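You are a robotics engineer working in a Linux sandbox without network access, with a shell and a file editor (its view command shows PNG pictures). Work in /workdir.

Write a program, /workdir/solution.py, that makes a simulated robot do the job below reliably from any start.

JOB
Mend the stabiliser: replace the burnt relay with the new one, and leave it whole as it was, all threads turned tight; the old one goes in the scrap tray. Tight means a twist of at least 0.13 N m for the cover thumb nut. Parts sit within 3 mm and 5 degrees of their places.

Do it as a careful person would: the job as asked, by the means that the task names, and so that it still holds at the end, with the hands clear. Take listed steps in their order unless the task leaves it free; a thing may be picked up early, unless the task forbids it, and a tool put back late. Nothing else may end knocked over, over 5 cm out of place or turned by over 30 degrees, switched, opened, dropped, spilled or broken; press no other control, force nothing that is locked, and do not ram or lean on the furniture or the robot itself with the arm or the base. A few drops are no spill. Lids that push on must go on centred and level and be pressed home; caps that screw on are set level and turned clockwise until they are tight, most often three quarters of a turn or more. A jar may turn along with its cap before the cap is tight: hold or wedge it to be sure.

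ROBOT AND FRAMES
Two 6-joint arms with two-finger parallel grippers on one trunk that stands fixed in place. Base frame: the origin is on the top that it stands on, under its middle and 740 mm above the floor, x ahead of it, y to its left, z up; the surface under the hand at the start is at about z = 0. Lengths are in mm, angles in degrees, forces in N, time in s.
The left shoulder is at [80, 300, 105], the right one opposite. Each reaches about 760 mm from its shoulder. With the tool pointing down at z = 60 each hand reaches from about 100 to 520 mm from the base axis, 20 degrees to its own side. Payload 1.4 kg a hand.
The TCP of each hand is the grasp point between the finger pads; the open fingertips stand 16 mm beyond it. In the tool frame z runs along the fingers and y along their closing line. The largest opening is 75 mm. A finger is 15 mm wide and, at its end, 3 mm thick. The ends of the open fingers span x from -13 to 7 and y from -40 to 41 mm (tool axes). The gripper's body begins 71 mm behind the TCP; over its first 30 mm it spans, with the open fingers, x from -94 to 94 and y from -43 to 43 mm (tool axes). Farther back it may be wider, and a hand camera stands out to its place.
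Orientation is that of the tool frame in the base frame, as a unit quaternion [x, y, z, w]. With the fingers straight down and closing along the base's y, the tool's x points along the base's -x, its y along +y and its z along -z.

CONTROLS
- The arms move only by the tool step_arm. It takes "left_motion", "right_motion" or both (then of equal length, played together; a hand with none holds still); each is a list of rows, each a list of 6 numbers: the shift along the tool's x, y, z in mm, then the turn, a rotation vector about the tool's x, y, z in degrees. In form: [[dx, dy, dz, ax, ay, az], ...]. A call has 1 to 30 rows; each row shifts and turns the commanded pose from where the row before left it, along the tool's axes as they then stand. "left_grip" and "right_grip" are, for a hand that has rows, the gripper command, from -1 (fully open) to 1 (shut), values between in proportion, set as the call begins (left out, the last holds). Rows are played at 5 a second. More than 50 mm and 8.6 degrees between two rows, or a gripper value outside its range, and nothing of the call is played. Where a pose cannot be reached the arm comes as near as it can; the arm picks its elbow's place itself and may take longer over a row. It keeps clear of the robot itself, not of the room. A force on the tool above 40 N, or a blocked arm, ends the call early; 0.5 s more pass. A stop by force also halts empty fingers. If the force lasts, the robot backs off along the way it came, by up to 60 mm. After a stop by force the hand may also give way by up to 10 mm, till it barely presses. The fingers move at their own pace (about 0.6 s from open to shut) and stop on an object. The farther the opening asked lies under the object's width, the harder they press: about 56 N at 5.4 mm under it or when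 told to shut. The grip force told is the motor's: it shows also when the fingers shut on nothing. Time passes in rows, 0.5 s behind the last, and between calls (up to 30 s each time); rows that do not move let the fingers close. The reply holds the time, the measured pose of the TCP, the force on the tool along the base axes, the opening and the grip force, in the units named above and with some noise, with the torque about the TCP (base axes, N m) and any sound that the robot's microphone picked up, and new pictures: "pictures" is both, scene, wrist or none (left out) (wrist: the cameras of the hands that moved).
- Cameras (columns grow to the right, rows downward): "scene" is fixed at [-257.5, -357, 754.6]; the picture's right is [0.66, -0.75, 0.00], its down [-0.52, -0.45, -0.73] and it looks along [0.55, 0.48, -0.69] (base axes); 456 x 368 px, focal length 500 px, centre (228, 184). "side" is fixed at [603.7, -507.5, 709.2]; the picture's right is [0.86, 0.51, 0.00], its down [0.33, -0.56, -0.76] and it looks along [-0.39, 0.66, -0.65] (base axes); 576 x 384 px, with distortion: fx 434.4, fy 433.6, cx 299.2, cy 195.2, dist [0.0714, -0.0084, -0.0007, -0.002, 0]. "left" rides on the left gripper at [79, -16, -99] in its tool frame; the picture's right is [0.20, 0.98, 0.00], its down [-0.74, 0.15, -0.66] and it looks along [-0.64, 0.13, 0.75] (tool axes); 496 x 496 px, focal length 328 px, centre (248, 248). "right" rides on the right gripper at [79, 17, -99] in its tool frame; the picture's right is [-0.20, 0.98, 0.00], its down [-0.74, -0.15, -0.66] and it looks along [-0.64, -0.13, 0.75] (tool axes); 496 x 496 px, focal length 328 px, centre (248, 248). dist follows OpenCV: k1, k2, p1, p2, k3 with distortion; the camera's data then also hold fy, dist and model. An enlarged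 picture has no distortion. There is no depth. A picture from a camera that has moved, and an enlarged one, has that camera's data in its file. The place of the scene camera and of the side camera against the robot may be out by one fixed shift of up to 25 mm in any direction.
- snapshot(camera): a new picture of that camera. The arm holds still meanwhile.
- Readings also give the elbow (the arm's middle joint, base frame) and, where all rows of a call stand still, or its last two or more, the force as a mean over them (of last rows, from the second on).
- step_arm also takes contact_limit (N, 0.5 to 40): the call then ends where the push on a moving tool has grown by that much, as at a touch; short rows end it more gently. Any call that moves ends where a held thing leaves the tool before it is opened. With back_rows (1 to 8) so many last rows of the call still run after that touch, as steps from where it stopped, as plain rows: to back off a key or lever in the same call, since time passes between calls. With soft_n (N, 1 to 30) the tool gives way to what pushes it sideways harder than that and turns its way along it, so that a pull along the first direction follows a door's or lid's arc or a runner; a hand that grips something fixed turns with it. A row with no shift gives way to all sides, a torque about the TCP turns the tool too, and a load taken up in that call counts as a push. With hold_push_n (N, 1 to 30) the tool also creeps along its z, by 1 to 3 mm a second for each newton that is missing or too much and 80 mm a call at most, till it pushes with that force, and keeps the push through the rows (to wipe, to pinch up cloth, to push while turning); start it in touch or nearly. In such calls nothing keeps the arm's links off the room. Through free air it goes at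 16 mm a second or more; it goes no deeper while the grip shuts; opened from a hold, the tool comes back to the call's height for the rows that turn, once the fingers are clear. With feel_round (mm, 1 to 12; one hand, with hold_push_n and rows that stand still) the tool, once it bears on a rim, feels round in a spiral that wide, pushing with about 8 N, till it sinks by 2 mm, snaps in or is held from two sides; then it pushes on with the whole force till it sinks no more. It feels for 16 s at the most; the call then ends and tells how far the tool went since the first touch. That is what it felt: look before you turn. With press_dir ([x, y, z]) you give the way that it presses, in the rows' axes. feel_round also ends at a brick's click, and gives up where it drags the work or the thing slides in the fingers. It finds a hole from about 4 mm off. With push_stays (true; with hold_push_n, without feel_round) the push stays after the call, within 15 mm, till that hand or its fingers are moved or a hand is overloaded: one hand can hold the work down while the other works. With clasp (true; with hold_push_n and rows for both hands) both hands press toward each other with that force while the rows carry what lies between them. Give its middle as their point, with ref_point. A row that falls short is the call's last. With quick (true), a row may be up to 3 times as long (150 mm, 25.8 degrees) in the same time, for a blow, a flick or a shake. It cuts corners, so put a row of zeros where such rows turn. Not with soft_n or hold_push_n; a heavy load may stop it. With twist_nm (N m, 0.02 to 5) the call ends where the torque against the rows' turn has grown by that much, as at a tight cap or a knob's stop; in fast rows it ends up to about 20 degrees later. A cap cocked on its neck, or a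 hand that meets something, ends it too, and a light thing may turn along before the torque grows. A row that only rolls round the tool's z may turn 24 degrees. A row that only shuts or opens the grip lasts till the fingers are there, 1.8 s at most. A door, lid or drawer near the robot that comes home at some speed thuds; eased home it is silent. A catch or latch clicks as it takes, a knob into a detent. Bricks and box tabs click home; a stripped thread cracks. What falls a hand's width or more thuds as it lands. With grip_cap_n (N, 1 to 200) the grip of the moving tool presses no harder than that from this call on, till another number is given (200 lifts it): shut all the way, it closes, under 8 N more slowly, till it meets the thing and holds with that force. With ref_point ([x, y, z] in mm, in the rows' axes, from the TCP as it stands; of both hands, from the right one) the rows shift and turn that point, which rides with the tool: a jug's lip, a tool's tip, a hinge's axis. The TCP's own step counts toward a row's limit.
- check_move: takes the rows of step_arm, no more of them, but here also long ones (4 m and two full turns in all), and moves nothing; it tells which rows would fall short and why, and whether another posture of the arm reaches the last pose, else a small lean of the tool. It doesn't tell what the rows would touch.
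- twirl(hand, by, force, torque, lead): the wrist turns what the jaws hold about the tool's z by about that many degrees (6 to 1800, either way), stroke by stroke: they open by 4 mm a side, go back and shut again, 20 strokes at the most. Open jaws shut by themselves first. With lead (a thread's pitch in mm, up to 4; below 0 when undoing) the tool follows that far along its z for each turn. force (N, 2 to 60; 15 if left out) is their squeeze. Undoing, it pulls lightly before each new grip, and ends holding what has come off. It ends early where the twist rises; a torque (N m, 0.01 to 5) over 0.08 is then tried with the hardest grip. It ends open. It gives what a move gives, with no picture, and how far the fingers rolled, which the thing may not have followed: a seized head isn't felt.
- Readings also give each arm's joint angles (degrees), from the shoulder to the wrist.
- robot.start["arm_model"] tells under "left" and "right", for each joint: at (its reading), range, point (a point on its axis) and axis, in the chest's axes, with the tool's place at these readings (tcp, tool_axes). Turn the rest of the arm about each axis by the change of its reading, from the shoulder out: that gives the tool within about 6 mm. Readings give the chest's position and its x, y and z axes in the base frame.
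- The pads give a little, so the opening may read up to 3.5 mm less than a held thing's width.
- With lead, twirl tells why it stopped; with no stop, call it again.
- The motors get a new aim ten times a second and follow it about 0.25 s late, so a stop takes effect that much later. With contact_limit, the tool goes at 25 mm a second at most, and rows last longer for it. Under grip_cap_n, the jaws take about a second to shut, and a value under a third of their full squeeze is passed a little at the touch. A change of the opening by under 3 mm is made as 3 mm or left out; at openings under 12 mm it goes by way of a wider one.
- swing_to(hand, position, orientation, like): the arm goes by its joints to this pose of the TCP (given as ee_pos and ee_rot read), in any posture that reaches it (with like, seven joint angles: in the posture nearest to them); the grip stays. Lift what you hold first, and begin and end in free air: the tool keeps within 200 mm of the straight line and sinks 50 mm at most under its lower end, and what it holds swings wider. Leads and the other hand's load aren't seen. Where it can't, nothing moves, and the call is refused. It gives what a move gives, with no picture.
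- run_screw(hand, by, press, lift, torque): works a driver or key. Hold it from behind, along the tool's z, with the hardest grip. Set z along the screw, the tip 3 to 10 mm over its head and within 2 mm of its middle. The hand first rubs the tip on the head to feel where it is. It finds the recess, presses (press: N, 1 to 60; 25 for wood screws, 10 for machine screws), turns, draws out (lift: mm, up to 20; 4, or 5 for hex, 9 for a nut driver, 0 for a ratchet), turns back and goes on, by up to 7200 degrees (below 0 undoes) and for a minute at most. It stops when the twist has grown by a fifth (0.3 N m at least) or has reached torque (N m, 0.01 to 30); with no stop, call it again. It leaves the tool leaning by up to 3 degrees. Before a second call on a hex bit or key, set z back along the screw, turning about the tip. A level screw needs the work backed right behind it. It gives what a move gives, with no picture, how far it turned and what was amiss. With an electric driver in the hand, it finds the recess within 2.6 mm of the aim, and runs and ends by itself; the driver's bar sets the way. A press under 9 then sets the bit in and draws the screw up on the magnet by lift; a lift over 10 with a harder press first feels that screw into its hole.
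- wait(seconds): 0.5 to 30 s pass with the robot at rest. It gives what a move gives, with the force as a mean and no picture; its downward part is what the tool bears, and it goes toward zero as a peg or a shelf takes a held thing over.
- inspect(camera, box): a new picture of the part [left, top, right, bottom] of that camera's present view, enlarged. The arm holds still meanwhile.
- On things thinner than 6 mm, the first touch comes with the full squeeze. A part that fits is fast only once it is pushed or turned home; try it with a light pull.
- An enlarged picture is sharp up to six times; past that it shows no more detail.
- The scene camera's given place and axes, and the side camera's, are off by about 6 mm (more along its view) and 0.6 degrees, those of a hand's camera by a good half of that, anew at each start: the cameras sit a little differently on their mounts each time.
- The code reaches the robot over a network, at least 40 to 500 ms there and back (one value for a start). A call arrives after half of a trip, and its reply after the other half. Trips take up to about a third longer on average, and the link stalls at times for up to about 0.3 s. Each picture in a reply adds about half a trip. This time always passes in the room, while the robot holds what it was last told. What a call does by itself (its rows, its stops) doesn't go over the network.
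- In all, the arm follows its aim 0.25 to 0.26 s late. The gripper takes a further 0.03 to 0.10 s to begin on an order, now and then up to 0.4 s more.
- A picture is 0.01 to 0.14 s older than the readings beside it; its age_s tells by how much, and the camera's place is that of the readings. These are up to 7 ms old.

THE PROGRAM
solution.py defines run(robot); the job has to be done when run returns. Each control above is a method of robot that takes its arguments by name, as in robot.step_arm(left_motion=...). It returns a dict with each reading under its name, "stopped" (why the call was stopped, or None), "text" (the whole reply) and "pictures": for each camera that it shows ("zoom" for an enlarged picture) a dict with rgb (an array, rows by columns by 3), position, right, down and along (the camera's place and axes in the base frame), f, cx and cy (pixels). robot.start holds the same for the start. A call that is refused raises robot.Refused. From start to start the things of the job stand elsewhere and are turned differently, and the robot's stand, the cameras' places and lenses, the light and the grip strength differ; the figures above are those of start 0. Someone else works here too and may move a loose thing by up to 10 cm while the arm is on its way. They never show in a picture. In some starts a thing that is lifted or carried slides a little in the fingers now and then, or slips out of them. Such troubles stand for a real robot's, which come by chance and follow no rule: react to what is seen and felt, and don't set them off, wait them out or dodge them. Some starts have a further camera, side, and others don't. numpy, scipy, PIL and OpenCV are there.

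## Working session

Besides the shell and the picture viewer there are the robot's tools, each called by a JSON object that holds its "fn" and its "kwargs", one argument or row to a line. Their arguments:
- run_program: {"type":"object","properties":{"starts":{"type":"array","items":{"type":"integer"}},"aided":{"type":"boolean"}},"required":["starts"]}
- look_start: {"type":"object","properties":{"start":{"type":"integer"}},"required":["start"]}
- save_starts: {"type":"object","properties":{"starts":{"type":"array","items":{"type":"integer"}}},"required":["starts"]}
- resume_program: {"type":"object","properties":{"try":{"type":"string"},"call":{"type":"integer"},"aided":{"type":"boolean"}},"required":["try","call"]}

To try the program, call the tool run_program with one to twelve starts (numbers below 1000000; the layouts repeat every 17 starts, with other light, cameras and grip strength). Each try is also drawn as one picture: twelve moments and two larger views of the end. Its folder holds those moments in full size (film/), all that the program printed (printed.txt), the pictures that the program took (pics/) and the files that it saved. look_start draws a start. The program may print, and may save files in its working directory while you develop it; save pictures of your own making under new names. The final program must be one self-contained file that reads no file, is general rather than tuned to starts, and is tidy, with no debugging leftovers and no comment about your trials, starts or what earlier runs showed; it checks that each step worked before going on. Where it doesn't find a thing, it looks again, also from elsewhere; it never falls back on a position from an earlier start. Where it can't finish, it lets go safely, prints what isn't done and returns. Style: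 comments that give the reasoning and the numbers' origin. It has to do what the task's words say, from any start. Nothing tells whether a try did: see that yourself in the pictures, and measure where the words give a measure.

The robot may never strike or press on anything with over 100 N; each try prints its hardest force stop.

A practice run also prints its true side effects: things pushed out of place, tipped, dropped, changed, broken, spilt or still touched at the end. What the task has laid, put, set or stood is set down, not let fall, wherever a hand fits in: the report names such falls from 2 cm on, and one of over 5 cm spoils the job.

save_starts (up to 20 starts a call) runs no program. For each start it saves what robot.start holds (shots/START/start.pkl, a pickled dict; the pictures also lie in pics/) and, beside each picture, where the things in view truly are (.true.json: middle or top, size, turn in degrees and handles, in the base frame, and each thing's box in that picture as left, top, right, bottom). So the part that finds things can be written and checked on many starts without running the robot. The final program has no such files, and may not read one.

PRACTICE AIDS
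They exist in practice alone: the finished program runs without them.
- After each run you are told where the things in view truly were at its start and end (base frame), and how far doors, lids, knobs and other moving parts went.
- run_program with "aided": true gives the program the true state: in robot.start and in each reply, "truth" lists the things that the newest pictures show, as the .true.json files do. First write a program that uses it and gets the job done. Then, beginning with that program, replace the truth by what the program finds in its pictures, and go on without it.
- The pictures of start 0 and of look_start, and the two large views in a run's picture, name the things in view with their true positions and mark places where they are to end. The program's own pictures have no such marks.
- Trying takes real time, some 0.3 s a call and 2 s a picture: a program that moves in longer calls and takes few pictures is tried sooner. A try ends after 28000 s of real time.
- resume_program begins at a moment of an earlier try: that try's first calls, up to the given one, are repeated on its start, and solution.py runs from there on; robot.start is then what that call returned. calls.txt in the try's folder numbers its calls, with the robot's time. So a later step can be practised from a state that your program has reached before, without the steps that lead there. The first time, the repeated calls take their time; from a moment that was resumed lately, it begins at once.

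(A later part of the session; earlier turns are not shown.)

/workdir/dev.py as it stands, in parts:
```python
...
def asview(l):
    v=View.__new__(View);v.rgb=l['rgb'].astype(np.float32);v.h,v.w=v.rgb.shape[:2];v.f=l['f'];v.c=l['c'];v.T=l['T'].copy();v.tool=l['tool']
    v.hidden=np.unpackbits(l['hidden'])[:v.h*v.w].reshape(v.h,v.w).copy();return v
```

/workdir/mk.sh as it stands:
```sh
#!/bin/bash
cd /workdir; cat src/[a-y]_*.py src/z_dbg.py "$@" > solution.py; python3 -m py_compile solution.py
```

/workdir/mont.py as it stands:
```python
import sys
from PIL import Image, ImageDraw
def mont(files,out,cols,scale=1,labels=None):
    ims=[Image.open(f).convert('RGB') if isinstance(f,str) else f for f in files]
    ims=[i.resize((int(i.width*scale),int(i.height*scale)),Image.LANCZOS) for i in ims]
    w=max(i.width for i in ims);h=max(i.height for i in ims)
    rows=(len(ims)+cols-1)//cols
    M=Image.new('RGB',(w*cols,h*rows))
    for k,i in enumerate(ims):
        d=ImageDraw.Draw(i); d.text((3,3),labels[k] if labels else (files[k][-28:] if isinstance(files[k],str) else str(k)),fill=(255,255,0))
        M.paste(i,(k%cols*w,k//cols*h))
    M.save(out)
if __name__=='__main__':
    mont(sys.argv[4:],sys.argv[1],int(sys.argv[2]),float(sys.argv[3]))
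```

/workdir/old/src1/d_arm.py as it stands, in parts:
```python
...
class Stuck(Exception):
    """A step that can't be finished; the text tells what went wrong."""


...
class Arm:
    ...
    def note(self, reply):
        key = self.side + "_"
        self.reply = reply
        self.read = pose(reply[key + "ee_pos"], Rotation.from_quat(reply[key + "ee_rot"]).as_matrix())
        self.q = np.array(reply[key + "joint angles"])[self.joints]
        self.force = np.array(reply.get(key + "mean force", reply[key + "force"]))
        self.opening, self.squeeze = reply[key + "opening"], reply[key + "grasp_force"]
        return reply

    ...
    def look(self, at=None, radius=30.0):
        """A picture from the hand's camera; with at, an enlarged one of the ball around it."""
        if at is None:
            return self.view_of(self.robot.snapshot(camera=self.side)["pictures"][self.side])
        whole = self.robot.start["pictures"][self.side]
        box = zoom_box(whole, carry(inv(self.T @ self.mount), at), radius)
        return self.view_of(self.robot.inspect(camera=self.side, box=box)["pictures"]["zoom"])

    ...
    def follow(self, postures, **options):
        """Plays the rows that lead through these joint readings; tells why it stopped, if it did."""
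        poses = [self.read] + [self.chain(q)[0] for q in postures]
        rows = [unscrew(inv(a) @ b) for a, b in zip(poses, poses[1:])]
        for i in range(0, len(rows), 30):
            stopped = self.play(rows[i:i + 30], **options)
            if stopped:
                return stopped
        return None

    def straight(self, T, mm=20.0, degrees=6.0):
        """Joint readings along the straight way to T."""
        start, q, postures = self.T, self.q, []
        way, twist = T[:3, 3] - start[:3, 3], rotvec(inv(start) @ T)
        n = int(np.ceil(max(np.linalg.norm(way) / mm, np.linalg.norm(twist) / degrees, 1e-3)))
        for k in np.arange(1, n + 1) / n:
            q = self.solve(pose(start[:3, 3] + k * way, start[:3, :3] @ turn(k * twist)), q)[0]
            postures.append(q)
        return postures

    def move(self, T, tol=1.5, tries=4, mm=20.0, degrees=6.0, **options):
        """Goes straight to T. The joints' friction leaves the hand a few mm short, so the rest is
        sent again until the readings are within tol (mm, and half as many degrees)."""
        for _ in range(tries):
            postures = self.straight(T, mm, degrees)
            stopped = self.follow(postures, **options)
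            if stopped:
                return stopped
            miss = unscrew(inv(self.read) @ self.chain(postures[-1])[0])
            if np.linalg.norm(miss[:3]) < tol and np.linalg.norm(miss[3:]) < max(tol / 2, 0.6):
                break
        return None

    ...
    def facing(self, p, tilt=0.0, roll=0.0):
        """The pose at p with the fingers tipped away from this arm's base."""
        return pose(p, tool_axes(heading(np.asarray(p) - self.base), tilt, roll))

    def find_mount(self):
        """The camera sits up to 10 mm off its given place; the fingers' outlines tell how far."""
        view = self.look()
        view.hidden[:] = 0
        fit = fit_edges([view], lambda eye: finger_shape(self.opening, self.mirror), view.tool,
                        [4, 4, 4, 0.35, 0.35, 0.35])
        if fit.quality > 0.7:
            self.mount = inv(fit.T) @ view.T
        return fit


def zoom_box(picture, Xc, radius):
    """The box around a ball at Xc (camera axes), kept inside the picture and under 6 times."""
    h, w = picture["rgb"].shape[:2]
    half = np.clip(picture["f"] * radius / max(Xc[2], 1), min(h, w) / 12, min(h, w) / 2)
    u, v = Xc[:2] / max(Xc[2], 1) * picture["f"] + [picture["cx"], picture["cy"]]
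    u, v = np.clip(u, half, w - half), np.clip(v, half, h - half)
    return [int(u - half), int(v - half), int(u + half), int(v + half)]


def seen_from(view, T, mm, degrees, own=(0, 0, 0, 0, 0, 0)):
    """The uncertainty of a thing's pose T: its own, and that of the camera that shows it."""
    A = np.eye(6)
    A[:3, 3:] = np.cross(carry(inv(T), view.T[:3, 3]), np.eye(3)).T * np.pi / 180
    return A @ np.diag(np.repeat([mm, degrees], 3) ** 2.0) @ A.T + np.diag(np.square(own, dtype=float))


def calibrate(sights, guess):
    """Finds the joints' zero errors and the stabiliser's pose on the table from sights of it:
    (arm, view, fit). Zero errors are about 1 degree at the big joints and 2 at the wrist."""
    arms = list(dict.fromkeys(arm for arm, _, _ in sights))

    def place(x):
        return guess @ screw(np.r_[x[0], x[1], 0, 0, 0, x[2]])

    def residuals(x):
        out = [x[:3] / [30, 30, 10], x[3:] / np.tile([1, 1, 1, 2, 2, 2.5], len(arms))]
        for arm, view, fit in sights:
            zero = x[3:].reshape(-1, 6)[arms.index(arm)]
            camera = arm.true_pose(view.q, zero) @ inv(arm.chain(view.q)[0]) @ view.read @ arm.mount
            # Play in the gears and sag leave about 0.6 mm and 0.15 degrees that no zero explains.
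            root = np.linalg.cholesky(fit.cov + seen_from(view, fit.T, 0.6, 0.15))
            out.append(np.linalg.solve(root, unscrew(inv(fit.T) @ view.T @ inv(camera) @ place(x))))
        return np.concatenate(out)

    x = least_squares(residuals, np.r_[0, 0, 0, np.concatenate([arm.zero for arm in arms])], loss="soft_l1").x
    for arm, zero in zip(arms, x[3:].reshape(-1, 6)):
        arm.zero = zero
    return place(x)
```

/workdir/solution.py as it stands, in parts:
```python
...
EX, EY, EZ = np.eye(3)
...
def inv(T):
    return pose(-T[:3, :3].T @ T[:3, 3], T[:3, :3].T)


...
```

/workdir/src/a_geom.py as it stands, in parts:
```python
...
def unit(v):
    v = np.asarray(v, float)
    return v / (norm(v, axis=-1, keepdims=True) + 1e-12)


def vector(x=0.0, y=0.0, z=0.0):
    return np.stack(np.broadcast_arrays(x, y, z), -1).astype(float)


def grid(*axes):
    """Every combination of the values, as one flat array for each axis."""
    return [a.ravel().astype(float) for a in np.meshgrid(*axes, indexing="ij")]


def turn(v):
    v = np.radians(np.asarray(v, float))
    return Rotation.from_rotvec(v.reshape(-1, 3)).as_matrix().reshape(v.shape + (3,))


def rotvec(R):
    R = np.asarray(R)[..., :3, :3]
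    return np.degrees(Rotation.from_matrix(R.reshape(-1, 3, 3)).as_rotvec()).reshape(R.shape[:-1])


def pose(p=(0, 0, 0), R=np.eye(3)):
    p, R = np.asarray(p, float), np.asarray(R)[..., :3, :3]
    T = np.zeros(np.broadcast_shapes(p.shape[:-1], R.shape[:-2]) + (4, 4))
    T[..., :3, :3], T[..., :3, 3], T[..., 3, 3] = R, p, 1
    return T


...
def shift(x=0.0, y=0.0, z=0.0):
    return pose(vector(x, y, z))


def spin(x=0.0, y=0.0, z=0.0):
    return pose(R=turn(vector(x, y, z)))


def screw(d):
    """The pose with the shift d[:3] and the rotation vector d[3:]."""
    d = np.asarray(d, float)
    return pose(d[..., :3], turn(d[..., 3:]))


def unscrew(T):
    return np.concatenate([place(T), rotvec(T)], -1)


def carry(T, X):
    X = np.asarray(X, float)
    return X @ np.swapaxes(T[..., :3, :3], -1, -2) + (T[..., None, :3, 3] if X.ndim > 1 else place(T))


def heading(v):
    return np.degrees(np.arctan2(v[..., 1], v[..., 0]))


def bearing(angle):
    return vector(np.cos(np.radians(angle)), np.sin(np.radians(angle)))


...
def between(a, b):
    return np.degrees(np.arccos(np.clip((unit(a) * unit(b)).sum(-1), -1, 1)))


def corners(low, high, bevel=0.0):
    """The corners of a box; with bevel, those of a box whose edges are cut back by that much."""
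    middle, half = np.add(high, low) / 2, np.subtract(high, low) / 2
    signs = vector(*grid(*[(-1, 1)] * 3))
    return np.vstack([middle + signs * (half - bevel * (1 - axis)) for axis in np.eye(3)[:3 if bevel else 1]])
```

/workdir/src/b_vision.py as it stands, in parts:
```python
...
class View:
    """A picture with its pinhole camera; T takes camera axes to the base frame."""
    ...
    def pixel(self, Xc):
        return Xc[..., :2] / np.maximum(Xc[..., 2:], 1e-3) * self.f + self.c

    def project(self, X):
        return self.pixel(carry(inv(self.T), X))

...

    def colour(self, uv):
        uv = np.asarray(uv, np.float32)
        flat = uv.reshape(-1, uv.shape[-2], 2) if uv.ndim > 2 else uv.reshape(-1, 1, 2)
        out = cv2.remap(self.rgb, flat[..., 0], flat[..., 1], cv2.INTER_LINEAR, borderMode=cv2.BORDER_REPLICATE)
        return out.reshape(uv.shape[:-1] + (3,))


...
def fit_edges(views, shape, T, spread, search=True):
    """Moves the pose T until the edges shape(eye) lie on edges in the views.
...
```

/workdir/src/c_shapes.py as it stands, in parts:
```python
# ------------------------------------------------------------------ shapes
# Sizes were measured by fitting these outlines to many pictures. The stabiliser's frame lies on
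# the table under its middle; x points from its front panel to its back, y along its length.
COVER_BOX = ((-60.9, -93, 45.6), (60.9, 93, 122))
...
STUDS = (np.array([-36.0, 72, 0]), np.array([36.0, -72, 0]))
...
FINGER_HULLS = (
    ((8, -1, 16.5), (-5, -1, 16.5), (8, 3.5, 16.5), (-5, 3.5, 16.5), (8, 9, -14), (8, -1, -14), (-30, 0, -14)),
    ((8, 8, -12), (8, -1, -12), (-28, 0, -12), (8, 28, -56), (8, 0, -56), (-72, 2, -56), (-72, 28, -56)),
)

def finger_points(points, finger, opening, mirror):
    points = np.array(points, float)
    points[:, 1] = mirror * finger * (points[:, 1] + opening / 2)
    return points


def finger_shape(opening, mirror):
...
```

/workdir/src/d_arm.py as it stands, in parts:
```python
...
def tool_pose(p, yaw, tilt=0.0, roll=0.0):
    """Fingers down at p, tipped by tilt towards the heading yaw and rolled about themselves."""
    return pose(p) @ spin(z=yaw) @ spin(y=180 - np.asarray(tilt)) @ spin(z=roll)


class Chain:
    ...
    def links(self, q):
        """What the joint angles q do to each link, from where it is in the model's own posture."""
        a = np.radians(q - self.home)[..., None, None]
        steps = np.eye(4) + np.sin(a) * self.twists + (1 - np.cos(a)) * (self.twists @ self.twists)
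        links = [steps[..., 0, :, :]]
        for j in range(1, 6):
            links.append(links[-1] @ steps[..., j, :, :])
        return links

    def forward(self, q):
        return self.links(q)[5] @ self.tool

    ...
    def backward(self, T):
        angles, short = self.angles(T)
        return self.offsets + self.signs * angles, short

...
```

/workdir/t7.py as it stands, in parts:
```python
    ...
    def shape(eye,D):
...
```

```bash
cd /workdir; git mv 2>/dev/null; mv src/d_arm.py src/d_chain.py; cat > src/e_room.py <<'E'

# --------------------------------------------------------------- obstacles

class Stuck(Exception):
    """A step that can't be finished; the text tells what went wrong."""


def beads(a, b, first, last, n):
    """n balls (x, y, z, radius) from a to b, their radius going from first to last."""
    return np.linspace([*a, first], [*b, last], n)


def balls_of(boxes, size):
    """Balls of about that radius which together fill the boxes."""
    out = []
    for low, high in boxes:
        extent = np.subtract(high, low)
        radius = min(size, extent.min() / 2)
        axes = [np.linspace(a + radius, b - radius, int(np.ceil((b - a - 2 * radius) / (1.5 * size))) + 1)
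                for a, b in zip(low, high)]
        centres = vector(*grid(*axes))
        out.append(np.c_[centres, np.full(len(centres), 1.25 * radius)])
    return np.vstack(out)


def carry_balls(T, balls):
    centres = carry(T, balls[:, :3])
    return np.concatenate([centres, np.broadcast_to(balls[:, 3:], centres.shape[:-1] + (1,))], -1)


def ball_gap(a, b):
    """The least gap between two sets of balls."""
    A, B = a[..., :3], b[..., :3]
    square = (A ** 2).sum(-1)[..., None] + (B ** 2).sum(-1)[..., None, :] - 2 * A @ np.swapaxes(B, -1, -2)
    return (np.sqrt(np.maximum(square, 0)) - a[..., 3:] - b[..., None, :, 3]).min((-1, -2))


class Room:
    """What stands on the table, by name: each thing is a pose and some boxes in its own axes."""

    def __init__(self):
        self.things, self.arms = {}, []

    def put(self, name, T, boxes):
        self.things[name] = (T, np.array(boxes, float))

    def take(self, name):
        self.things.pop(name, None)

    def gap(self, balls, skip=()):
        """The least gap between the balls and any thing; below 0 where they meet."""
        gap = np.full(balls.shape[:-1], np.inf) if "table" in skip else balls[..., 2].copy()
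        for name, (T, boxes) in self.things.items():
            if name not in skip:
                X = carry(inv(T), balls[..., :3])
                for low, high in boxes:
                    x, y, z = (np.maximum(low[k] - X[..., k], X[..., k] - high[k]) for k in range(3))
                    outside = np.sqrt(np.maximum(x, 0) ** 2 + np.maximum(y, 0) ** 2 + np.maximum(z, 0) ** 2)
                    gap = np.minimum(gap, outside + np.minimum(np.maximum(np.maximum(x, y), z), 0))
        return (gap - balls[..., 3]).min(-1)

E
cat > src/f_arm.py <<'E'

# -------------------------------------------------------------------- arms

rng = np.random.default_rng(0)


class Arm(Chain):
    """One arm. self.T is where its fingers truly are: the reading, corrected for the joints' zero
    errors, which calibrate() finds from pictures, and for their sag."""

    def __init__(self, robot, side, room, start):
        super().__init__(start, side)
        self.robot, self.side, self.room = robot, side, room
        room.arms.append(self)
        self.mirror = 1 if side == "left" else -1
        # The fingers meet 1.5 mm to the side of the TCP that the readings give.
        self.pads = shift(0, -1.5 * self.mirror, 0)
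        self.zero = np.zeros(6)
        self.load = np.zeros((0, 4))
        self.note(start)
        self.whole = start["pictures"][side]
        self.given_mount = inv(self.read) @ View(self.whole).T
        self.mount = inv(self.pads) @ self.given_mount
        shoulder, elbow, knuckle = self.points[1:4]
        # The forearm sets out from 60 mm above the elbow; the motor of joint 5 juts out in front.
        knee = elbow + 60 * turn(-76.2 * self.axes[2]) @ unit(knuckle - elbow)
        motor = self.wrist + 55 * unit(np.cross(self.wrist - knuckle, self.axes[3]))
        self.bulk = ((1, beads(shoulder + 0.3 * (elbow - shoulder), elbow, 38, 44, 5)),
                     (2, beads(knee, knuckle, 42, 38, 6)), (3, beads(self.wrist, motor, 40, 38, 2)))

    # -- kinematics

    def sag(self, q):
        return np.zeros(q.shape)

    def true_pose(self, q, zero=None):
        return self.forward(q + (self.zero if zero is None else zero) + self.sag(q)) @ self.pads

    def solve(self, T):
        """The joint readings that put the fingers at T, and how many degrees the joints have left
        there: below 0 where T is out of reach."""
        q, short = self.backward(T @ inv(self.pads))
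        q = q - self.zero - self.sag(q)
        return q, np.where(short > 0, -short, self.slack(q))

    def nearest(self, T):
        """Like solve, but where joint 4 would pass its stop the hand leans outward instead."""
        for _ in range(6):
            q = self.solve(T)[0]
            lean = np.maximum(q[..., 3] - (self.high[3] - 1.5), 0)
            if lean.max() < 0.05:
                break
            T = pose(place(T), turn(-0.75 * lean[..., None] * bearing(self.signs[0] * q[..., 0] + 90)) @ T[..., :3, :3])
        return np.clip(q, self.low + 1, self.high - 1)

    def facing(self, p, tilt=0.0, roll=0.0):
        """The pose at p with the fingers tipped away from this arm's base."""
        return tool_pose(p, heading(p - self.base), tilt, roll)

    # -- clearance

    def hand(self, opening):
        fingers = [finger_points(FINGER_BALLS, finger, opening, self.mirror) for finger in (-1, 1)]
        return np.vstack(fingers + [HAND_BALLS * [1, self.mirror, 1, 1]])

    def balls(self, q, opening=None):
        links = self.links(q + self.zero)
        hand = self.hand(self.opening if opening is None else opening)
        return [carry_balls(links[j], balls) for j, balls in self.bulk] + [
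            carry_balls(links[5] @ self.tool @ self.pads, balls) for balls in (hand, self.load)]

    def gap(self, q, opening=None, skip=()):
        """How near the arm and its load come to the things, to the other arm and to the arm itself."""
        upper, fore, wrist, hand, load = self.balls(q, opening)
        front = np.concatenate([hand, load], -2)
        gap = np.minimum(self.room.gap(np.concatenate([fore, wrist, front], -2), skip), ball_gap(front, upper))
        gap = np.minimum(gap, self.room.gap(upper, (*skip, self.side)))
        for other in self.room.arms:
            if other is not self and "arms" not in skip:
                mine = np.concatenate([upper, fore, wrist, front], -2)
                gap = np.minimum(gap, ball_gap(mine, np.vstack(other.balls(other.q))) - 10)
        return gap

    def route(self, goal, margin=14.0):
        """Postures that lead to the goal. If the direct way isn't free, the hand first draws up
        and in and comes down at the end, by the least that gives the margin."""
        ends = np.array([self.q, goal])
        spare = np.minimum(self.gap(ends) - 1.5, margin)

        def free(a, b, first, last):
            # Beside an obstacle the margin starts at what is there and grows with the distance.
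            n = int(np.clip(abs(b - a).max() / 2.5, 4, 50))
            way = np.linspace(a, b, n + 1)
            run = np.cumsum(norm(np.diff(place(self.forward(way)), axis=0, prepend=place(self.forward(way[:1]))), axis=-1), 0)
            need = np.minimum(np.minimum(first + 0.15 * run, last + 0.15 * (run[-1] - run)), margin)
            return (self.gap(way) >= need).all(0)

        if free(*ends, *spare):
            return ends[1:]
        for size in (0.4, 1.0, 1.0, 2.0):
            vias = []
            for q, at_end in zip(ends, spare):
                T = self.true_pose(q)
                yaw = self.signs[0] * q[0]
                step = vector(*rng.uniform([-110, -40, -10], [40, 40, 170], (60, 3)).T) * size
                via = self.nearest(shift(*(step @ turn(yaw * EZ).T).T) @ T)
                via[:, 0] = np.clip(via[:, 0] + rng.normal(0, 12 * size, 60) * (np.arange(60) % 2), self.low[0], self.high[0])
                if size > 1:
                    via[::2, 3:] += (ends[:, 3:].mean(0) - q[3:]) * rng.uniform(0, 2, (30, 3))
                via = via[(self.gap(via) > margin) & (self.slack(via) > 0)]
                vias.append(via[free(np.broadcast_to(q, via.shape), via, at_end, margin)] if len(via) else via)
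            ways = [np.array([self.q, a, b, goal]) for a in vias[0] for b in vias[1]]
            ways.sort(key=lambda way: norm(np.diff(way, axis=0) * [1, 1, 1, 0.6, 0.6, 0.3], axis=1).sum())
            for way in ways[:10] + ways[10::max(1, len(ways) // 25)]:
                if free(way[1], way[2], margin, margin):
                    return way[1:]
        raise Stuck(f"the {self.side} arm found no free way")

    # -- readings

    def note(self, reply):
        key = self.side + "_"
        self.reply = reply
        self.read = pose(reply[key + "ee_pos"], Rotation.from_quat(reply[key + "ee_rot"]).as_matrix())
        self.q = np.array(reply[key + "joint angles"])[self.joints]
        self.force = np.array(reply[key + "force"])
        self.opening, self.squeeze = reply[key + "opening"], reply[key + "grasp_force"]
        return reply

    def error(self):
        return self.true_pose(self.q) @ inv(self.forward(self.q))

    @property
    def T(self):
        return self.error() @ self.read

    # -- pictures

    def view_of(self, picture):
        view = View(picture)
        view.q, view.read = self.q, view.T @ inv(self.given_mount)
        view.tool = self.error() @ view.read
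        view.T = view.tool @ self.mount
        hulls = [finger_points(hull, finger, self.opening, self.mirror) for finger in (-1, 1) for hull in FINGER_HULLS]
        for hull in hulls + [corners(*RAIL_BOX)]:
            view.hide(carry(view.tool, hull))
        return view

    def look(self, at=None, radius=30.0):
        """A picture from the hand's camera; with at, an enlarged one of the ball around it."""
        if at is None:
            return self.view_of(self.robot.snapshot(camera=self.side)["pictures"][self.side])
        box = zoom_box(self.whole, carry(inv(self.T @ self.mount), at), radius)
        return self.view_of(self.robot.inspect(camera=self.side, box=box)["pictures"]["zoom"])

    def viewpoints(self, target, distance, elevation=(35, 85), azimuth=(-180, 180), aim=(0, -0.35), skip=()):
        """Free postures with the target in plain sight, nearest first. aim is where it shows, in
        focal lengths from the picture's middle: the fingers fill much of the lower half."""
        far, up, around, roll = rng.uniform(*np.array([distance, elevation, azimuth, (-180, 180)]).T, (6000, 4)).T
        ray = unit([*aim, 1])
        straighten = pose(R=turn(unit(np.cross(ray, EZ)) * between(ray, EZ)))
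        cameras = tool_pose(target, around + 180, 90 - up, roll) @ shift(z=-far) @ straighten
        q, slack = self.solve(cameras @ inv(self.mount))
        order = np.argsort(norm((q - self.q) * [1, 1, 1, 1, 1, 0.6], axis=1))
        order = order[slack[order] > 3][:400]
        q, sight = q[order], np.linspace(target, place(cameras[order]), 25, axis=1)[:, 2:]
        sight = np.concatenate([sight, np.full(sight.shape[:-1] + (1,), 2.0)], -1)
        good = (self.gap(q) > 20) & (self.room.gap(sight, (*skip, "table")) > 0)
        for other in self.room.arms:
            if other is not self and "arms" not in skip:
                good &= ball_gap(sight, np.vstack(other.balls(other.q)[:4])) > 0
        return q[good]

    def find_mount(self):
        """The camera sits up to 10 mm off its given place; the fingers' outlines tell how far."""
        view = self.look()
        view.hidden[:] = 0
        fit = fit_edges([view], lambda eye: finger_shape(self.opening, self.mirror), view.tool,
                        [4, 4, 4, 0.35, 0.35, 0.35])
        if fit.quality > 0.7:
            self.mount = inv(fit.T) @ view.T
        return fit

    # -- motion

    def play(self, rows, grip=None, **options):
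        options[self.side + "_motion"] = np.round(rows, 3).tolist()
        if grip is not None:
            options[self.side + "_grip"] = float(np.clip(1 - grip / 37.5, -1, 1))
        return self.note(self.robot.step_arm(**options))["stopped"]

    def rest(self, rows=2, grip=None, **options):
        return self.play(np.zeros((rows, 6)), grip, **options)

    def follow(self, postures, **options):
        """Plays the rows that lead through these joint readings; tells why it stopped, if it did."""
        poses = np.concatenate([self.read[None], self.forward(np.asarray(postures))])
        rows = unscrew(inv(poses[:-1]) @ poses[1:])
        for i in range(0, len(rows), 30):
            stopped = self.play(rows[i:i + 30], **options)
            if stopped:
                return stopped
        return None

    def straight(self, T, mm=20.0, degrees=6.0):
        """Joint readings along the straight way to T."""
        start = self.T
        way, twist = place(T) - place(start), rotvec(inv(start) @ T)
        n = int(np.ceil(max(norm(way) / mm, norm(twist) / degrees, 1e-3)))
        k = np.arange(1, n + 1)[:, None] / n
        return self.nearest(pose(place(start) + k * way, start[:3, :3] @ turn(k * twist)))

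    def move(self, T, tol=1.5, tries=4, mm=20.0, degrees=6.0, **options):
        """Goes straight to T. The joints' friction leaves the hand a few mm short, so the rest is
        sent again until the readings are within tol (mm, and half as many degrees)."""
        for _ in range(tries):
            postures = self.straight(T, mm, degrees)
            stopped = self.follow(postures, **options)
            if stopped:
                return stopped
            miss = unscrew(inv(self.read) @ self.forward(postures[-1]))
            if norm(miss[:3]) < tol and norm(miss[3:]) < max(tol / 2, 0.6):
                break
        return None

    def go(self, goal, pace=1.0):
        """Goes to the joint readings goal through free air."""
        postures = [self.q]
        for q in self.route(goal):
            way = self.forward(np.linspace(postures[-1], q, 20))
            run = norm(unscrew(inv(way[:-1]) @ way[1:]).reshape(-1, 2, 3), axis=2).sum(0)
            n = int(np.ceil(max(run[0] / 32, run[1] / 6.5, abs(q - postures[-1]).max() / 6, 1) / pace))
            postures += list(np.linspace(postures[-1], q, n + 1)[1:])
        stopped = self.follow(postures[1:])
        if stopped:
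            raise Stuck(f"the {self.side} arm was stopped on its way: {stopped}")


def zoom_box(picture, Xc, radius):
    """The box around a ball at Xc (camera axes), kept inside the picture and under 6 times."""
    h, w = picture["rgb"].shape[:2]
    half = np.clip(picture["f"] * radius / max(Xc[2], 1), min(h, w) / 12, min(h, w) / 2)
    u, v = Xc[:2] / max(Xc[2], 1) * picture["f"] + [picture["cx"], picture["cy"]]
    u, v = np.clip(u, half, w - half), np.clip(v, half, h - half)
    return [int(u - half), int(v - half), int(u + half), int(v + half)]


def seen_from(view, T, mm, degrees, own=(0, 0, 0, 0, 0, 0)):
    """The uncertainty of a thing's pose T: its own, and that of the camera that shows it."""
    A = np.eye(6)
    A[:3, 3:] = np.cross(carry(inv(T), place(view.T)), np.eye(3)).T * np.pi / 180
    return A @ np.diag(np.repeat([mm, degrees], 3) ** 2.0) @ A.T + np.diag(np.square(own, dtype=float))


def calibrate(sights, guess):
    """Finds the joints' zero errors and the stabiliser's pose on the table from sights of it:
    (arm, view, fit). Zero errors are about 1 degree at the big joints and 2 at the wrist."""
    arms = list(dict.fromkeys(arm for arm, _, _ in sights))

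    def located(x):
        return guess @ screw(np.r_[x[0], x[1], 0, 0, 0, x[2]])

    def residuals(x):
        out = [x[:3] / [30, 30, 10], x[3:] / np.tile([1, 1, 1, 2, 2, 2.5], len(arms))]
        for arm, view, fit in sights:
            zero = x[3:].reshape(-1, 6)[arms.index(arm)]
            camera = arm.true_pose(view.q, zero) @ inv(arm.forward(view.q)) @ view.read @ arm.mount
            # Play in the gears and sag leave about 0.6 mm and 0.15 degrees that no zero explains.
            root = np.linalg.cholesky(fit.cov + seen_from(view, fit.T, 0.6, 0.15))
            out.append(np.linalg.solve(root, unscrew(inv(fit.T) @ view.T @ inv(camera) @ located(x))))
        return np.concatenate(out)

    x = least_squares(residuals, np.r_[0, 0, 0, np.concatenate([arm.zero for arm in arms])], loss="soft_l1").x
    for arm, zero in zip(arms, x[3:].reshape(-1, 6)):
        arm.zero = zero
    return located(x)
E
python3 - <<'E'
s=open('/workdir/src/b_vision.py').read()
s=s.replace('''    def colour(self, uv):''','''    def hide(self, X, grow=2.0):
        """Marks the outline of the points X, widened by grow thousandths of the distance times 3."""
        outline = cv2.convexHull(np.int32(np.clip(self.project(X), -5000, 5000)))
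        cv2.fillConvexPoly(self.hidden, outline, 1)
        cv2.polylines(self.hidden, [outline], True, 1, 2 * int(grow * self.f / 328) + 1)

    def colour(self, uv):''')
open('/workdir/src/b_vision.py','w').write(s)
s=open('/workdir/src/c_shapes.py').read()
s=s.replace('''

def finger_points''','''RAIL_BOX = ((-90, -90, -85), (20, 90, -69))
# Balls (x, y, z, radius) that fill a finger, and the rest of the hand with its camera.
FINGER_BALLS = ((5, 1.5, 14, 2), (-2, 1.5, 14, 2), (4, 3, 0, 3.5), (-12, 3, 0, 3.5), (2, 5, -15, 6), (-22, 5, -15, 6),
                (-1, 8, -32, 9), (-20, 8, -32, 9), (-38, 8, -32, 9), (-6, 12, -54, 14), (-33, 12, -54, 14),
                (-58, 12, -54, 14), (-82, 12, -58, 14))
HAND_BALLS = np.array([(x, y, -86, 20) for x in (-8, -44, -80) for y in (-40, 0, 40)]
                      + [(-44, 0, -125, 38), (84, -16, -106, 24), (50, -16, -112, 14), (20, -16, -118, 14)], float)


def finger_points''')
open('/workdir/src/c_shapes.py','w').write(s)
E
cat > src/z_dbg.py <<'E'

import pickle,time
np.set_printoptions(precision=1,suppress=True,linewidth=170)
LOG=[]
def truth(r,name): return [t for t in r['truth'] if t['name']==name]
def say(a,tag=''):
    T=a.T;r=a.reply
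    extra={k:v for k,v in r.items() if not(k in('text','t','truth','pictures','stopped') or k.startswith(('left_','right_','chest','left joints','right joints')))}
    print(tag,a.side[0],r['t'],T[:3,3],'z',np.round(T[:3,2]*57.3,1),'F',a.force,'Tq',r[a.side+'_wrist_torque'],'op',a.opening,a.squeeze,(r['stopped'] or '')[:110],extra or '')
def keep(tag,v,**k):
    LOG.append(dict(tag=tag,rgb=np.uint8(np.clip(v.rgb+.5,0,255)),f=v.f,c=v.c,T=v.T,hidden=np.packbits(v.hidden),tool=getattr(v,'tool',None),q=getattr(v,'q',None),read=getattr(v,'read',None),**k));return v
def dump(): pickle.dump(LOG,open('log.pkl','wb'))
def alltruth(robot,cams=('scene','side','left','right')):
    seen={}
    for c in cams:
        try: r=robot.snapshot(camera=c)
        except robot.Refused: continue
        seen.update({(t['name'],tuple(t['centre'])):t for t in r.get('truth',[]) if 'centre' in t})
    return list(seen.values())
def tell(a,*names):
    print('   truth',[(t['name'],t['centre'],t['yaw'],t['tilt']) for t in alltruth(a.robot,('scene',a.side)) if any(n in t['name'] for n in names)])
def troom(room,things):
    for t in things:
        if 'centre' not in t: continue
        c,s,n=t['centre'],t['size'],t['name']
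        T=shift(c[0],c[1])@spin(z=t['yaw']+90)
        if n=='leaflet':
            room.put(n,T@shift(-96)@spin(y=20),[((0,-210,0),(30,210,282))]);room.put('back',T@shift(96)@spin(y=-20),[((-30,-210,0),(0,210,282))])
        elif n=='voltage stabiliser':room.put('stab',T,[((-64,-96,0),(64,96,46)),COVER_BOX,((-6,-40,120),(6,40,152))]+[(s+[-11,-11,122],s+[11,11,135]) for s in STUDS])
        elif n in('relay holder','scrap tray'):room.put(n,T,[((-s[1]/2,-s[0]/2,0),(s[1]/2,s[0]/2,s[2]))])
        elif n=='new relay':room.put(n,T,[((-18,-34,0),(18,34,35))])
def mkroom(robot,start):
    room=Room();L,R=Arm(robot,'left',room,start),Arm(robot,'right',room,start)
    for a in(L,R):room.put(a.side,pose(a.base),[((-38,-38,0),(45,38,135)),((-36,-100,0),(36,100,3))])
    room.put('foot',np.eye(4),[((-47,-47,0),(47,47,50)),((-30,-30,0),(30,30,110))])
    room.put('mast',shift(z=90)@spin(y=-25),[((-20,-20,0),(20,20,600))])
    return room,L,R
def park(a): a.go(a.solve(a.facing(a.base+[200,0,220],20))[0])
def setup(robot):
    room,L,R=mkroom(robot,robot.start);th=alltruth(robot);troom(room,th)
    c=truth(robot.start,'voltage stabiliser')[0]['centre'];S=shift(c[0],c[1],0);sights=[]
    for a in(L,R):
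        a.move(a.facing(a.base+[200,a.mirror*60,150]),tries=1)
        f=a.find_mount();park(a)
    for a in(L,R):
        d=S[:3,3]-a.base;r=np.linalg.norm(d)
        for back,z,tilt,roll in((110,220,20,0),(110,200,15,40),(60,240,25,0),(110,200,15,-40)):
            a.go(a.nearest(a.facing(a.base+unit(d)*(r-back)+z*EZ,tilt,roll)));a.rest(1)
            v=a.look();f=fit_edges([v],closed_shape,S,seen_from(v,S,8,2.5))
            if f.quality>.6:sights.append((a,v,f))
            S=calibrate(sights,S)
        park(a)
    print(unscrew(S),L.zero,R.zero,np.array([s[2].quality for s in sights])*100)
    return room,L,R,S,th
def save_state(L,R,**k):
    print('STATE',repr(dict(zero=[L.zero.round(3).tolist(),R.zero.round(3).tolist()],mount=[unscrew(a.mount).round(3).tolist() for a in(L,R)],**k)))
E
cat > x/e7.py <<'E'
def run(robot):
  try:
    room,L,R,S,th=setup(robot)
    LOG.append(dict(tag='start',start=robot.start,truth=th,mount=[L.mount,R.mount],zero=[L.zero,R.zero]))
    for a in(L,R):
        t0=time.process_time()
        for k in range(24):
            Q=a.viewpoints(place(S)+100*EZ,(150,330),(20,88),aim=rng.uniform([-.2,-.5],[.2,-.25]),skip=('stab',))
            try:a.go(Q[rng.integers(len(Q))])
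            except Stuck as e:print(e);continue
            a.rest(1);keep('cal',a.look(),side=a.side)
        park(a);print('cpu',time.process_time()-t0)
    L.go(L.nearest(L.facing(np.array([200,160,200.]),20,0)))
    c=carry(L.T,[-30,0,-80])
    R.go(R.viewpoints(c,(300,330),(0,20),(-100,-80),aim=(0,-.3),skip=('arms',))[0]);R.rest(1)
    for p,t,r in(([200,160,200],20,0),([200,160,200],20,90),([200,160,200],20,-90),([200,170,200],20,45)):
        L.go(L.nearest(L.facing(np.array(p,float),t,r)));L.rest(1)
        keep('h',R.look(),balls=np.vstack(L.balls(L.q)),L=L.T)
  finally: dump()
E
./mk.sh x/e7.py
```

```text
(no output)
```

{"fn": "run_program", "kwargs": {
  "starts": [9,0,3,2,13,8],
  "aided": true
}}

```text
start 9: the program ran to its end; ended at 259 s after 197 calls; force stops 0; side effects: none; picture: runs/012_start9/film.png
truly, at the start (base frame, mm): stabiliser cover middle [253.0, 10.0, 99.0], turned -90.0 degrees; new relay middle [303.0, 280.0, 18.0], turned 1.0 degrees; cover thumb nut middle [289.0, -62.0, 129.0], turned -90.0 degrees; cover thumb nut middle [217.0, 82.0, 129.0], turned -90.0 degrees; scrap top [238.0, -220.0, 4.0], turned -90.0 degrees; scrap tray middle [238.0, -220.0, 13.0], turned -90.0 degrees; relay holder middle [223.0, 210.0, 10.0], turned -90.0 degrees; voltage stabiliser middle [253.0, 10.0, 67.0], turned -90.0 degrees; leaflet middle [601.0, -28.0, 133.0], turned -97.0 degrees
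truly, at the end (base frame, mm): stabiliser cover middle [253.0, 10.0, 99.0], turned -90.0 degrees; new relay middle [303.0, 280.0, 18.0], turned 1.0 degrees; cover thumb nut middle [289.0, -62.0, 129.0], turned -90.0 degrees; cover thumb nut middle [217.0, 82.0, 129.0], turned -90.0 degrees; scrap top [238.0, -220.0, 4.0], turned -90.0 degrees; relay holder middle [223.0, 210.0, 10.0], turned -90.0 degrees; voltage stabiliser middle [253.0, 10.0, 67.0], turned -90.0 degrees; scrap tray middle [238.0, -220.0, 13.0], turned -90.0 degrees
[257.2   5.    0.    0.    0.   -1.6] [ 0.4  0.   0.4 -2.  -0.3  2.5] [-2.   0.4  0.5  1.8  0.9  2. ] [95.3 95.1 91.8 89.6 95.7 96.3 96.3 90.3]
cpu 1.3071498189999997
cpu 1.165859904

start 0: the program ran to its end; ended at 341 s after 198 calls; force stops 0; side effects: none; picture: runs/012_start0/film.png
truly, at the start (base frame, mm): stabiliser cover middle [253.0, 10.0, 99.0], turned -90.0 degrees; new relay middle [359.0, 175.0, 18.0], turned 20.0 degrees; cover thumb nut middle [289.0, -62.0, 129.0], turned -90.0 degrees; cover thumb nut middle [217.0, 82.0, 129.0], turned -90.0 degrees; scrap top [238.0, -220.0, 4.0], turned -90.0 degrees; scrap tray middle [238.0, -220.0, 13.0], turned -90.0 degrees; relay holder middle [223.0, 210.0, 10.0], turned -90.0 degrees; leaflet middle [547.0, 65.0, 133.0], turned -99.0 degrees; voltage stabiliser middle [253.0, 10.0, 67.0], turned -90.0 degrees
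truly, at the end (base frame, mm): stabiliser cover middle [253.0, 10.0, 99.0], turned -90.0 degrees; new relay middle [359.0, 175.0, 18.0], turned 20.0 degrees; cover thumb nut middle [289.0, -62.0, 129.0], turned -90.0 degrees; cover thumb nut middle [217.0, 82.0, 129.0], turned -90.0 degrees; scrap top [238.0, -220.0, 4.0], turned -90.0 degrees; relay holder middle [223.0, 210.0, 10.0], turned -90.0 degrees; voltage stabiliser middle [253.0, 10.0, 67.0], turned -90.0 degrees; leaflet middle [547.0, 65.0, 133.0], turned -99.0 degrees; scrap tray middle [238.0, -220.0, 13.0], turned -90.0 degrees
[248.9   8.3   0.    0.    0.   -0.6] [0.4 0.5 0.2 0.8 1.1 0.7] [-1.2  0.5  0.4  1.7 -0.3 -4.6] [94.8 92.5 88.6 85.3 94.3 94.1 96.3 91.5]
cpu 1.3247793279999998
cpu 1.370784607

start 3: the program ran to its end; ended at 287 s after 197 calls; force stops 0; side effects: none; picture: runs/012_start3/film.png
truly, at the start (base frame, mm): stabiliser cover middle [253.0, 10.0, 99.0], turned -90.0 degrees; new relay middle [355.0, 173.0, 18.0], turned 133.0 degrees; cover thumb nut middle [289.0, -62.0, 129.0], turned -90.0 degrees; cover thumb nut middle [217.0, 82.0, 129.0], turned -90.0 degrees; scrap top [238.0, -220.0, 4.0], turned -90.0 degrees; scrap tray middle [238.0, -220.0, 13.0], turned -90.0 degrees; relay holder middle [223.0, 210.0, 10.0], turned -90.0 degrees; leaflet middle [571.0, 52.0, 133.0], turned -110.0 degrees; voltage stabiliser middle [253.0, 10.0, 67.0], turned -90.0 degrees
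truly, at the end (base frame, mm): stabiliser cover middle [253.0, 10.0, 99.0], turned -90.0 degrees; new relay middle [355.0, 173.0, 18.0], turned 133.0 degrees; cover thumb nut middle [289.0, -62.0, 129.0], turned -90.0 degrees; cover thumb nut middle [217.0, 82.0, 129.0], turned -90.0 degrees; relay holder middle [223.0, 210.0, 10.0], turned -90.0 degrees; voltage stabiliser middle [253.0, 10.0, 67.0], turned -90.0 degrees; scrap tray middle [238.0, -220.0, 13.0], turned -90.0 degrees; leaflet middle [571.0, 52.0, 133.0], turned -110.0 degrees
[257.5  15.1   0.    0.    0.    1.9] [-0.9  1.2  0.3  1.3  2.3 -2. ] [ 1.8  0.5 -0.9 -2.1  1.7 -1.8] [92.8 92.3 91.9 87.8 94.8 94.4 94.1 95.4]
cpu 1.0835671850000002
cpu 1.199729987

start 2: the program ran to its end; ended at 261 s after 198 calls; force stops 0; side effects: none; picture: runs/012_start2/film.png
truly, at the start (base frame, mm): stabiliser cover middle [253.0, -90.0, 99.0], turned -90.0 degrees; new relay middle [22.0, -100.0, 18.0], turned -1.0 degrees; cover thumb nut middle [289.0, -162.0, 129.0], turned -90.0 degrees; cover thumb nut middle [217.0, -18.0, 129.0], turned -90.0 degrees; scrap top [238.0, -320.0, 4.0], turned -90.0 degrees; scrap tray middle [238.0, -320.0, 13.0], turned -90.0 degrees; voltage stabiliser middle [253.0, -90.0, 67.0], turned -90.0 degrees; leaflet middle [493.0, -136.0, 133.0], turned -109.0 degrees; relay holder middle [223.0, 110.0, 10.0], turned -90.0 degrees
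truly, at the end (base frame, mm): stabiliser cover middle [253.0, -90.0, 99.0], turned -90.0 degrees; new relay middle [22.0, -100.0, 18.0], turned -1.0 degrees; cover thumb nut middle [289.0, -162.0, 129.0], turned -90.0 degrees; cover thumb nut middle [217.0, -18.0, 129.0], turned -90.0 degrees; scrap top [238.0, -320.0, 4.0], turned -90.0 degrees; relay holder middle [223.0, 110.0, 10.0], turned -90.0 degrees; voltage stabiliser middle [253.0, -90.0, 67.0], turned -90.0 degrees; leaflet middle [493.0, -136.0, 133.0], turned -109.0 degrees; scrap tray middle [238.0, -320.0, 13.0], turned -90.0 degrees
[245.1 -88.4   0.    0.    0.    0.8] [ 0.4  0.7  0.1  2.6  2.  -4.1] [ 0.3  0.7  0.3  1.8  0.4 -3.4] [95.8 94.1 91.5 93.  96.7 94.  93.4 93.5]
cpu 1.2843808310000002
cpu 1.5599422079999998

start 13: the program ran to its end; ended at 246 s after 197 calls; force stops 0; side effects: none; picture: runs/012_start13/film.png
truly, at the start (base frame, mm): stabiliser cover middle [203.0, 60.0, 99.0], turned -90.0 degrees; new relay middle [284.0, 257.0, 18.0], turned -14.0 degrees; cover thumb nut middle [239.0, -12.0, 129.0], turned -90.0 degrees; cover thumb nut middle [167.0, 132.0, 129.0], turned -90.0 degrees; scrap top [188.0, -170.0, 4.0], turned -90.0 degrees; relay holder middle [173.0, 260.0, 10.0], turned -90.0 degrees; leaflet middle [451.0, 164.0, 133.0], turned -91.0 degrees; voltage stabiliser middle [203.0, 60.0, 67.0], turned -90.0 degrees; scrap tray middle [188.0, -170.0, 13.0], turned -90.0 degrees
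truly, at the end (base frame, mm): stabiliser cover middle [203.0, 60.0, 99.0], turned -90.0 degrees; new relay middle [284.0, 257.0, 18.0], turned -14.0 degrees; cover thumb nut middle [239.0, -12.0, 129.0], turned -90.0 degrees; cover thumb nut middle [167.0, 132.0, 129.0], turned -90.0 degrees; scrap top [188.0, -170.0, 4.0], turned -90.0 degrees; voltage stabiliser middle [203.0, 60.0, 67.0], turned -90.0 degrees; relay holder middle [173.0, 260.0, 10.0], turned -90.0 degrees; leaflet middle [451.0, 164.0, 133.0], turned -91.0 degrees; scrap tray middle [188.0, -170.0, 13.0], turned -90.0 degrees
[210.2  62.5   0.    0.    0.    3. ] [-3.5  0.1  0.7  1.1 -1.8  0.3] [ 1.2 -0.5  0.7 -3.8 -0.2  0.5] [93.3 92.1 92.4 89.9 93.7 93.8 94.  96. ]
cpu 1.163789762
cpu 1.3361507110000002

start 8: the program ran to its end; ended at 336 s after 197 calls; force stops 0; side effects: none; picture: runs/012_start8/film.png
truly, at the start (base frame, mm): stabiliser cover middle [203.0, 10.0, 99.0], turned -90.0 degrees; new relay middle [329.0, -51.0, 18.0], turned -89.0 degrees; cover thumb nut middle [239.0, -62.0, 129.0], turned -90.0 degrees; cover thumb nut middle [167.0, 82.0, 129.0], turned -90.0 degrees; scrap top [188.0, -220.0, 4.0], turned -90.0 degrees; scrap tray middle [188.0, -220.0, 13.0], turned -90.0 degrees; relay holder middle [173.0, 210.0, 10.0], turned -90.0 degrees; leaflet middle [531.0, 65.0, 133.0], turned -94.0 degrees; voltage stabiliser middle [203.0, 10.0, 67.0], turned -90.0 degrees
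truly, at the end (base frame, mm): stabiliser cover middle [203.0, 10.0, 99.0], turned -90.0 degrees; new relay middle [329.0, -51.0, 18.0], turned -89.0 degrees; cover thumb nut middle [239.0, -62.0, 129.0], turned -90.0 degrees; cover thumb nut middle [167.0, 82.0, 129.0], turned -90.0 degrees; scrap top [188.0, -220.0, 4.0], turned -90.0 degrees; relay holder middle [173.0, 210.0, 10.0], turned -90.0 degrees; voltage stabiliser middle [203.0, 10.0, 67.0], turned -90.0 degrees; leaflet middle [531.0, 65.0, 133.0], turned -94.0 degrees; scrap tray middle [188.0, -220.0, 13.0], turned -90.0 degrees
[202.4  10.4   0.    0.    0.   -0. ] [-0.5 -0.1  0.4  0.6 -0.4 -0. ] [-0.7 -0.3  0.7  0.3 -0.8 -1.2] [94.8 94.1 91.1 93.4 96.8 95.7 95.1 94.8]
cpu 1.1011146029999999
cpu 1.204436764
```

```bash
cd /workdir; cat > t12.py <<'E'
from dev import *
L=load('012_start9')
ims=[]
for l in L:
    if l['tag']=='h':
        v=asview(l);im=cv2.resize((255*(v.rgb/255)**.55).astype(np.uint8),None,fx=2,fy=2,interpolation=cv2.INTER_CUBIC)
        for b in l['balls']:
            Xc=carry(inv(v.T),b[:3]);uv=v.pixel(Xc)*2+.5
            cv2.circle(im,tuple(int(x) for x in uv*16),int(16*2*b[3]*v.f/Xc[2]),(255,0,0),1,cv2.LINE_AA,4)
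        ims.append(Image.fromarray(im[:700,100:900]).rotate(180))
mont(ims,'v/a.png',2,1)
E
python3 t12.py
cat > t14.py <<'E'
from dev import *
class Rb: pass
data=[]
for s in(9,0,3,2,13,8):
    L=load(f'012_start{s}');st=L[0];room=Room();arms={k:Arm(None,k,room,st['start']) for k in('left','right')}
    c=[t for t in st['truth'] if t['name']=='voltage stabiliser'][0]['centre'];S=shift(c[0],c[1])
    for i,k in enumerate(arms):
        a=arms[k];a.mount=st['mount'][i];a.zero=st['zero'][i];rows=[]
        for l in L:
            if l['tag']=='cal' and l['side']==k:
                v=asview(l);f=fit_edges([v],closed_shape,S,seen_from(v,S,8,2))
                if f.quality>.7 and f.count>60:rows.append(dict(q=l['q'],read=l['read'],rel=inv(f.T)@v.T,cov=f.cov,cov2=seen_from(v,f.T,.6,.15),quality=f.quality))
        print(s,k,len(rows),np.mean([r['quality'] for r in rows]).round(2));data.append(dict(s=s,arm=a,S=S,rows=rows))
for d in data: d['arm']={k:v for k,v in d['arm'].__dict__.items() if k not in('room','robot','reply','whole')}
pickle.dump(data,open('cal.pkl','wb'))
E
python3 t14.py
```

```text
9 left 24 0.9
9 right 24 0.9
0 left 24 0.88
0 right 24 0.9
3 left 24 0.92
3 right 24 0.89
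2 left 24 0.9
2 right 24 0.89
13 left 24 0.91
13 right 24 0.88
8 left 24 0.88
8 right 24 0.91
```

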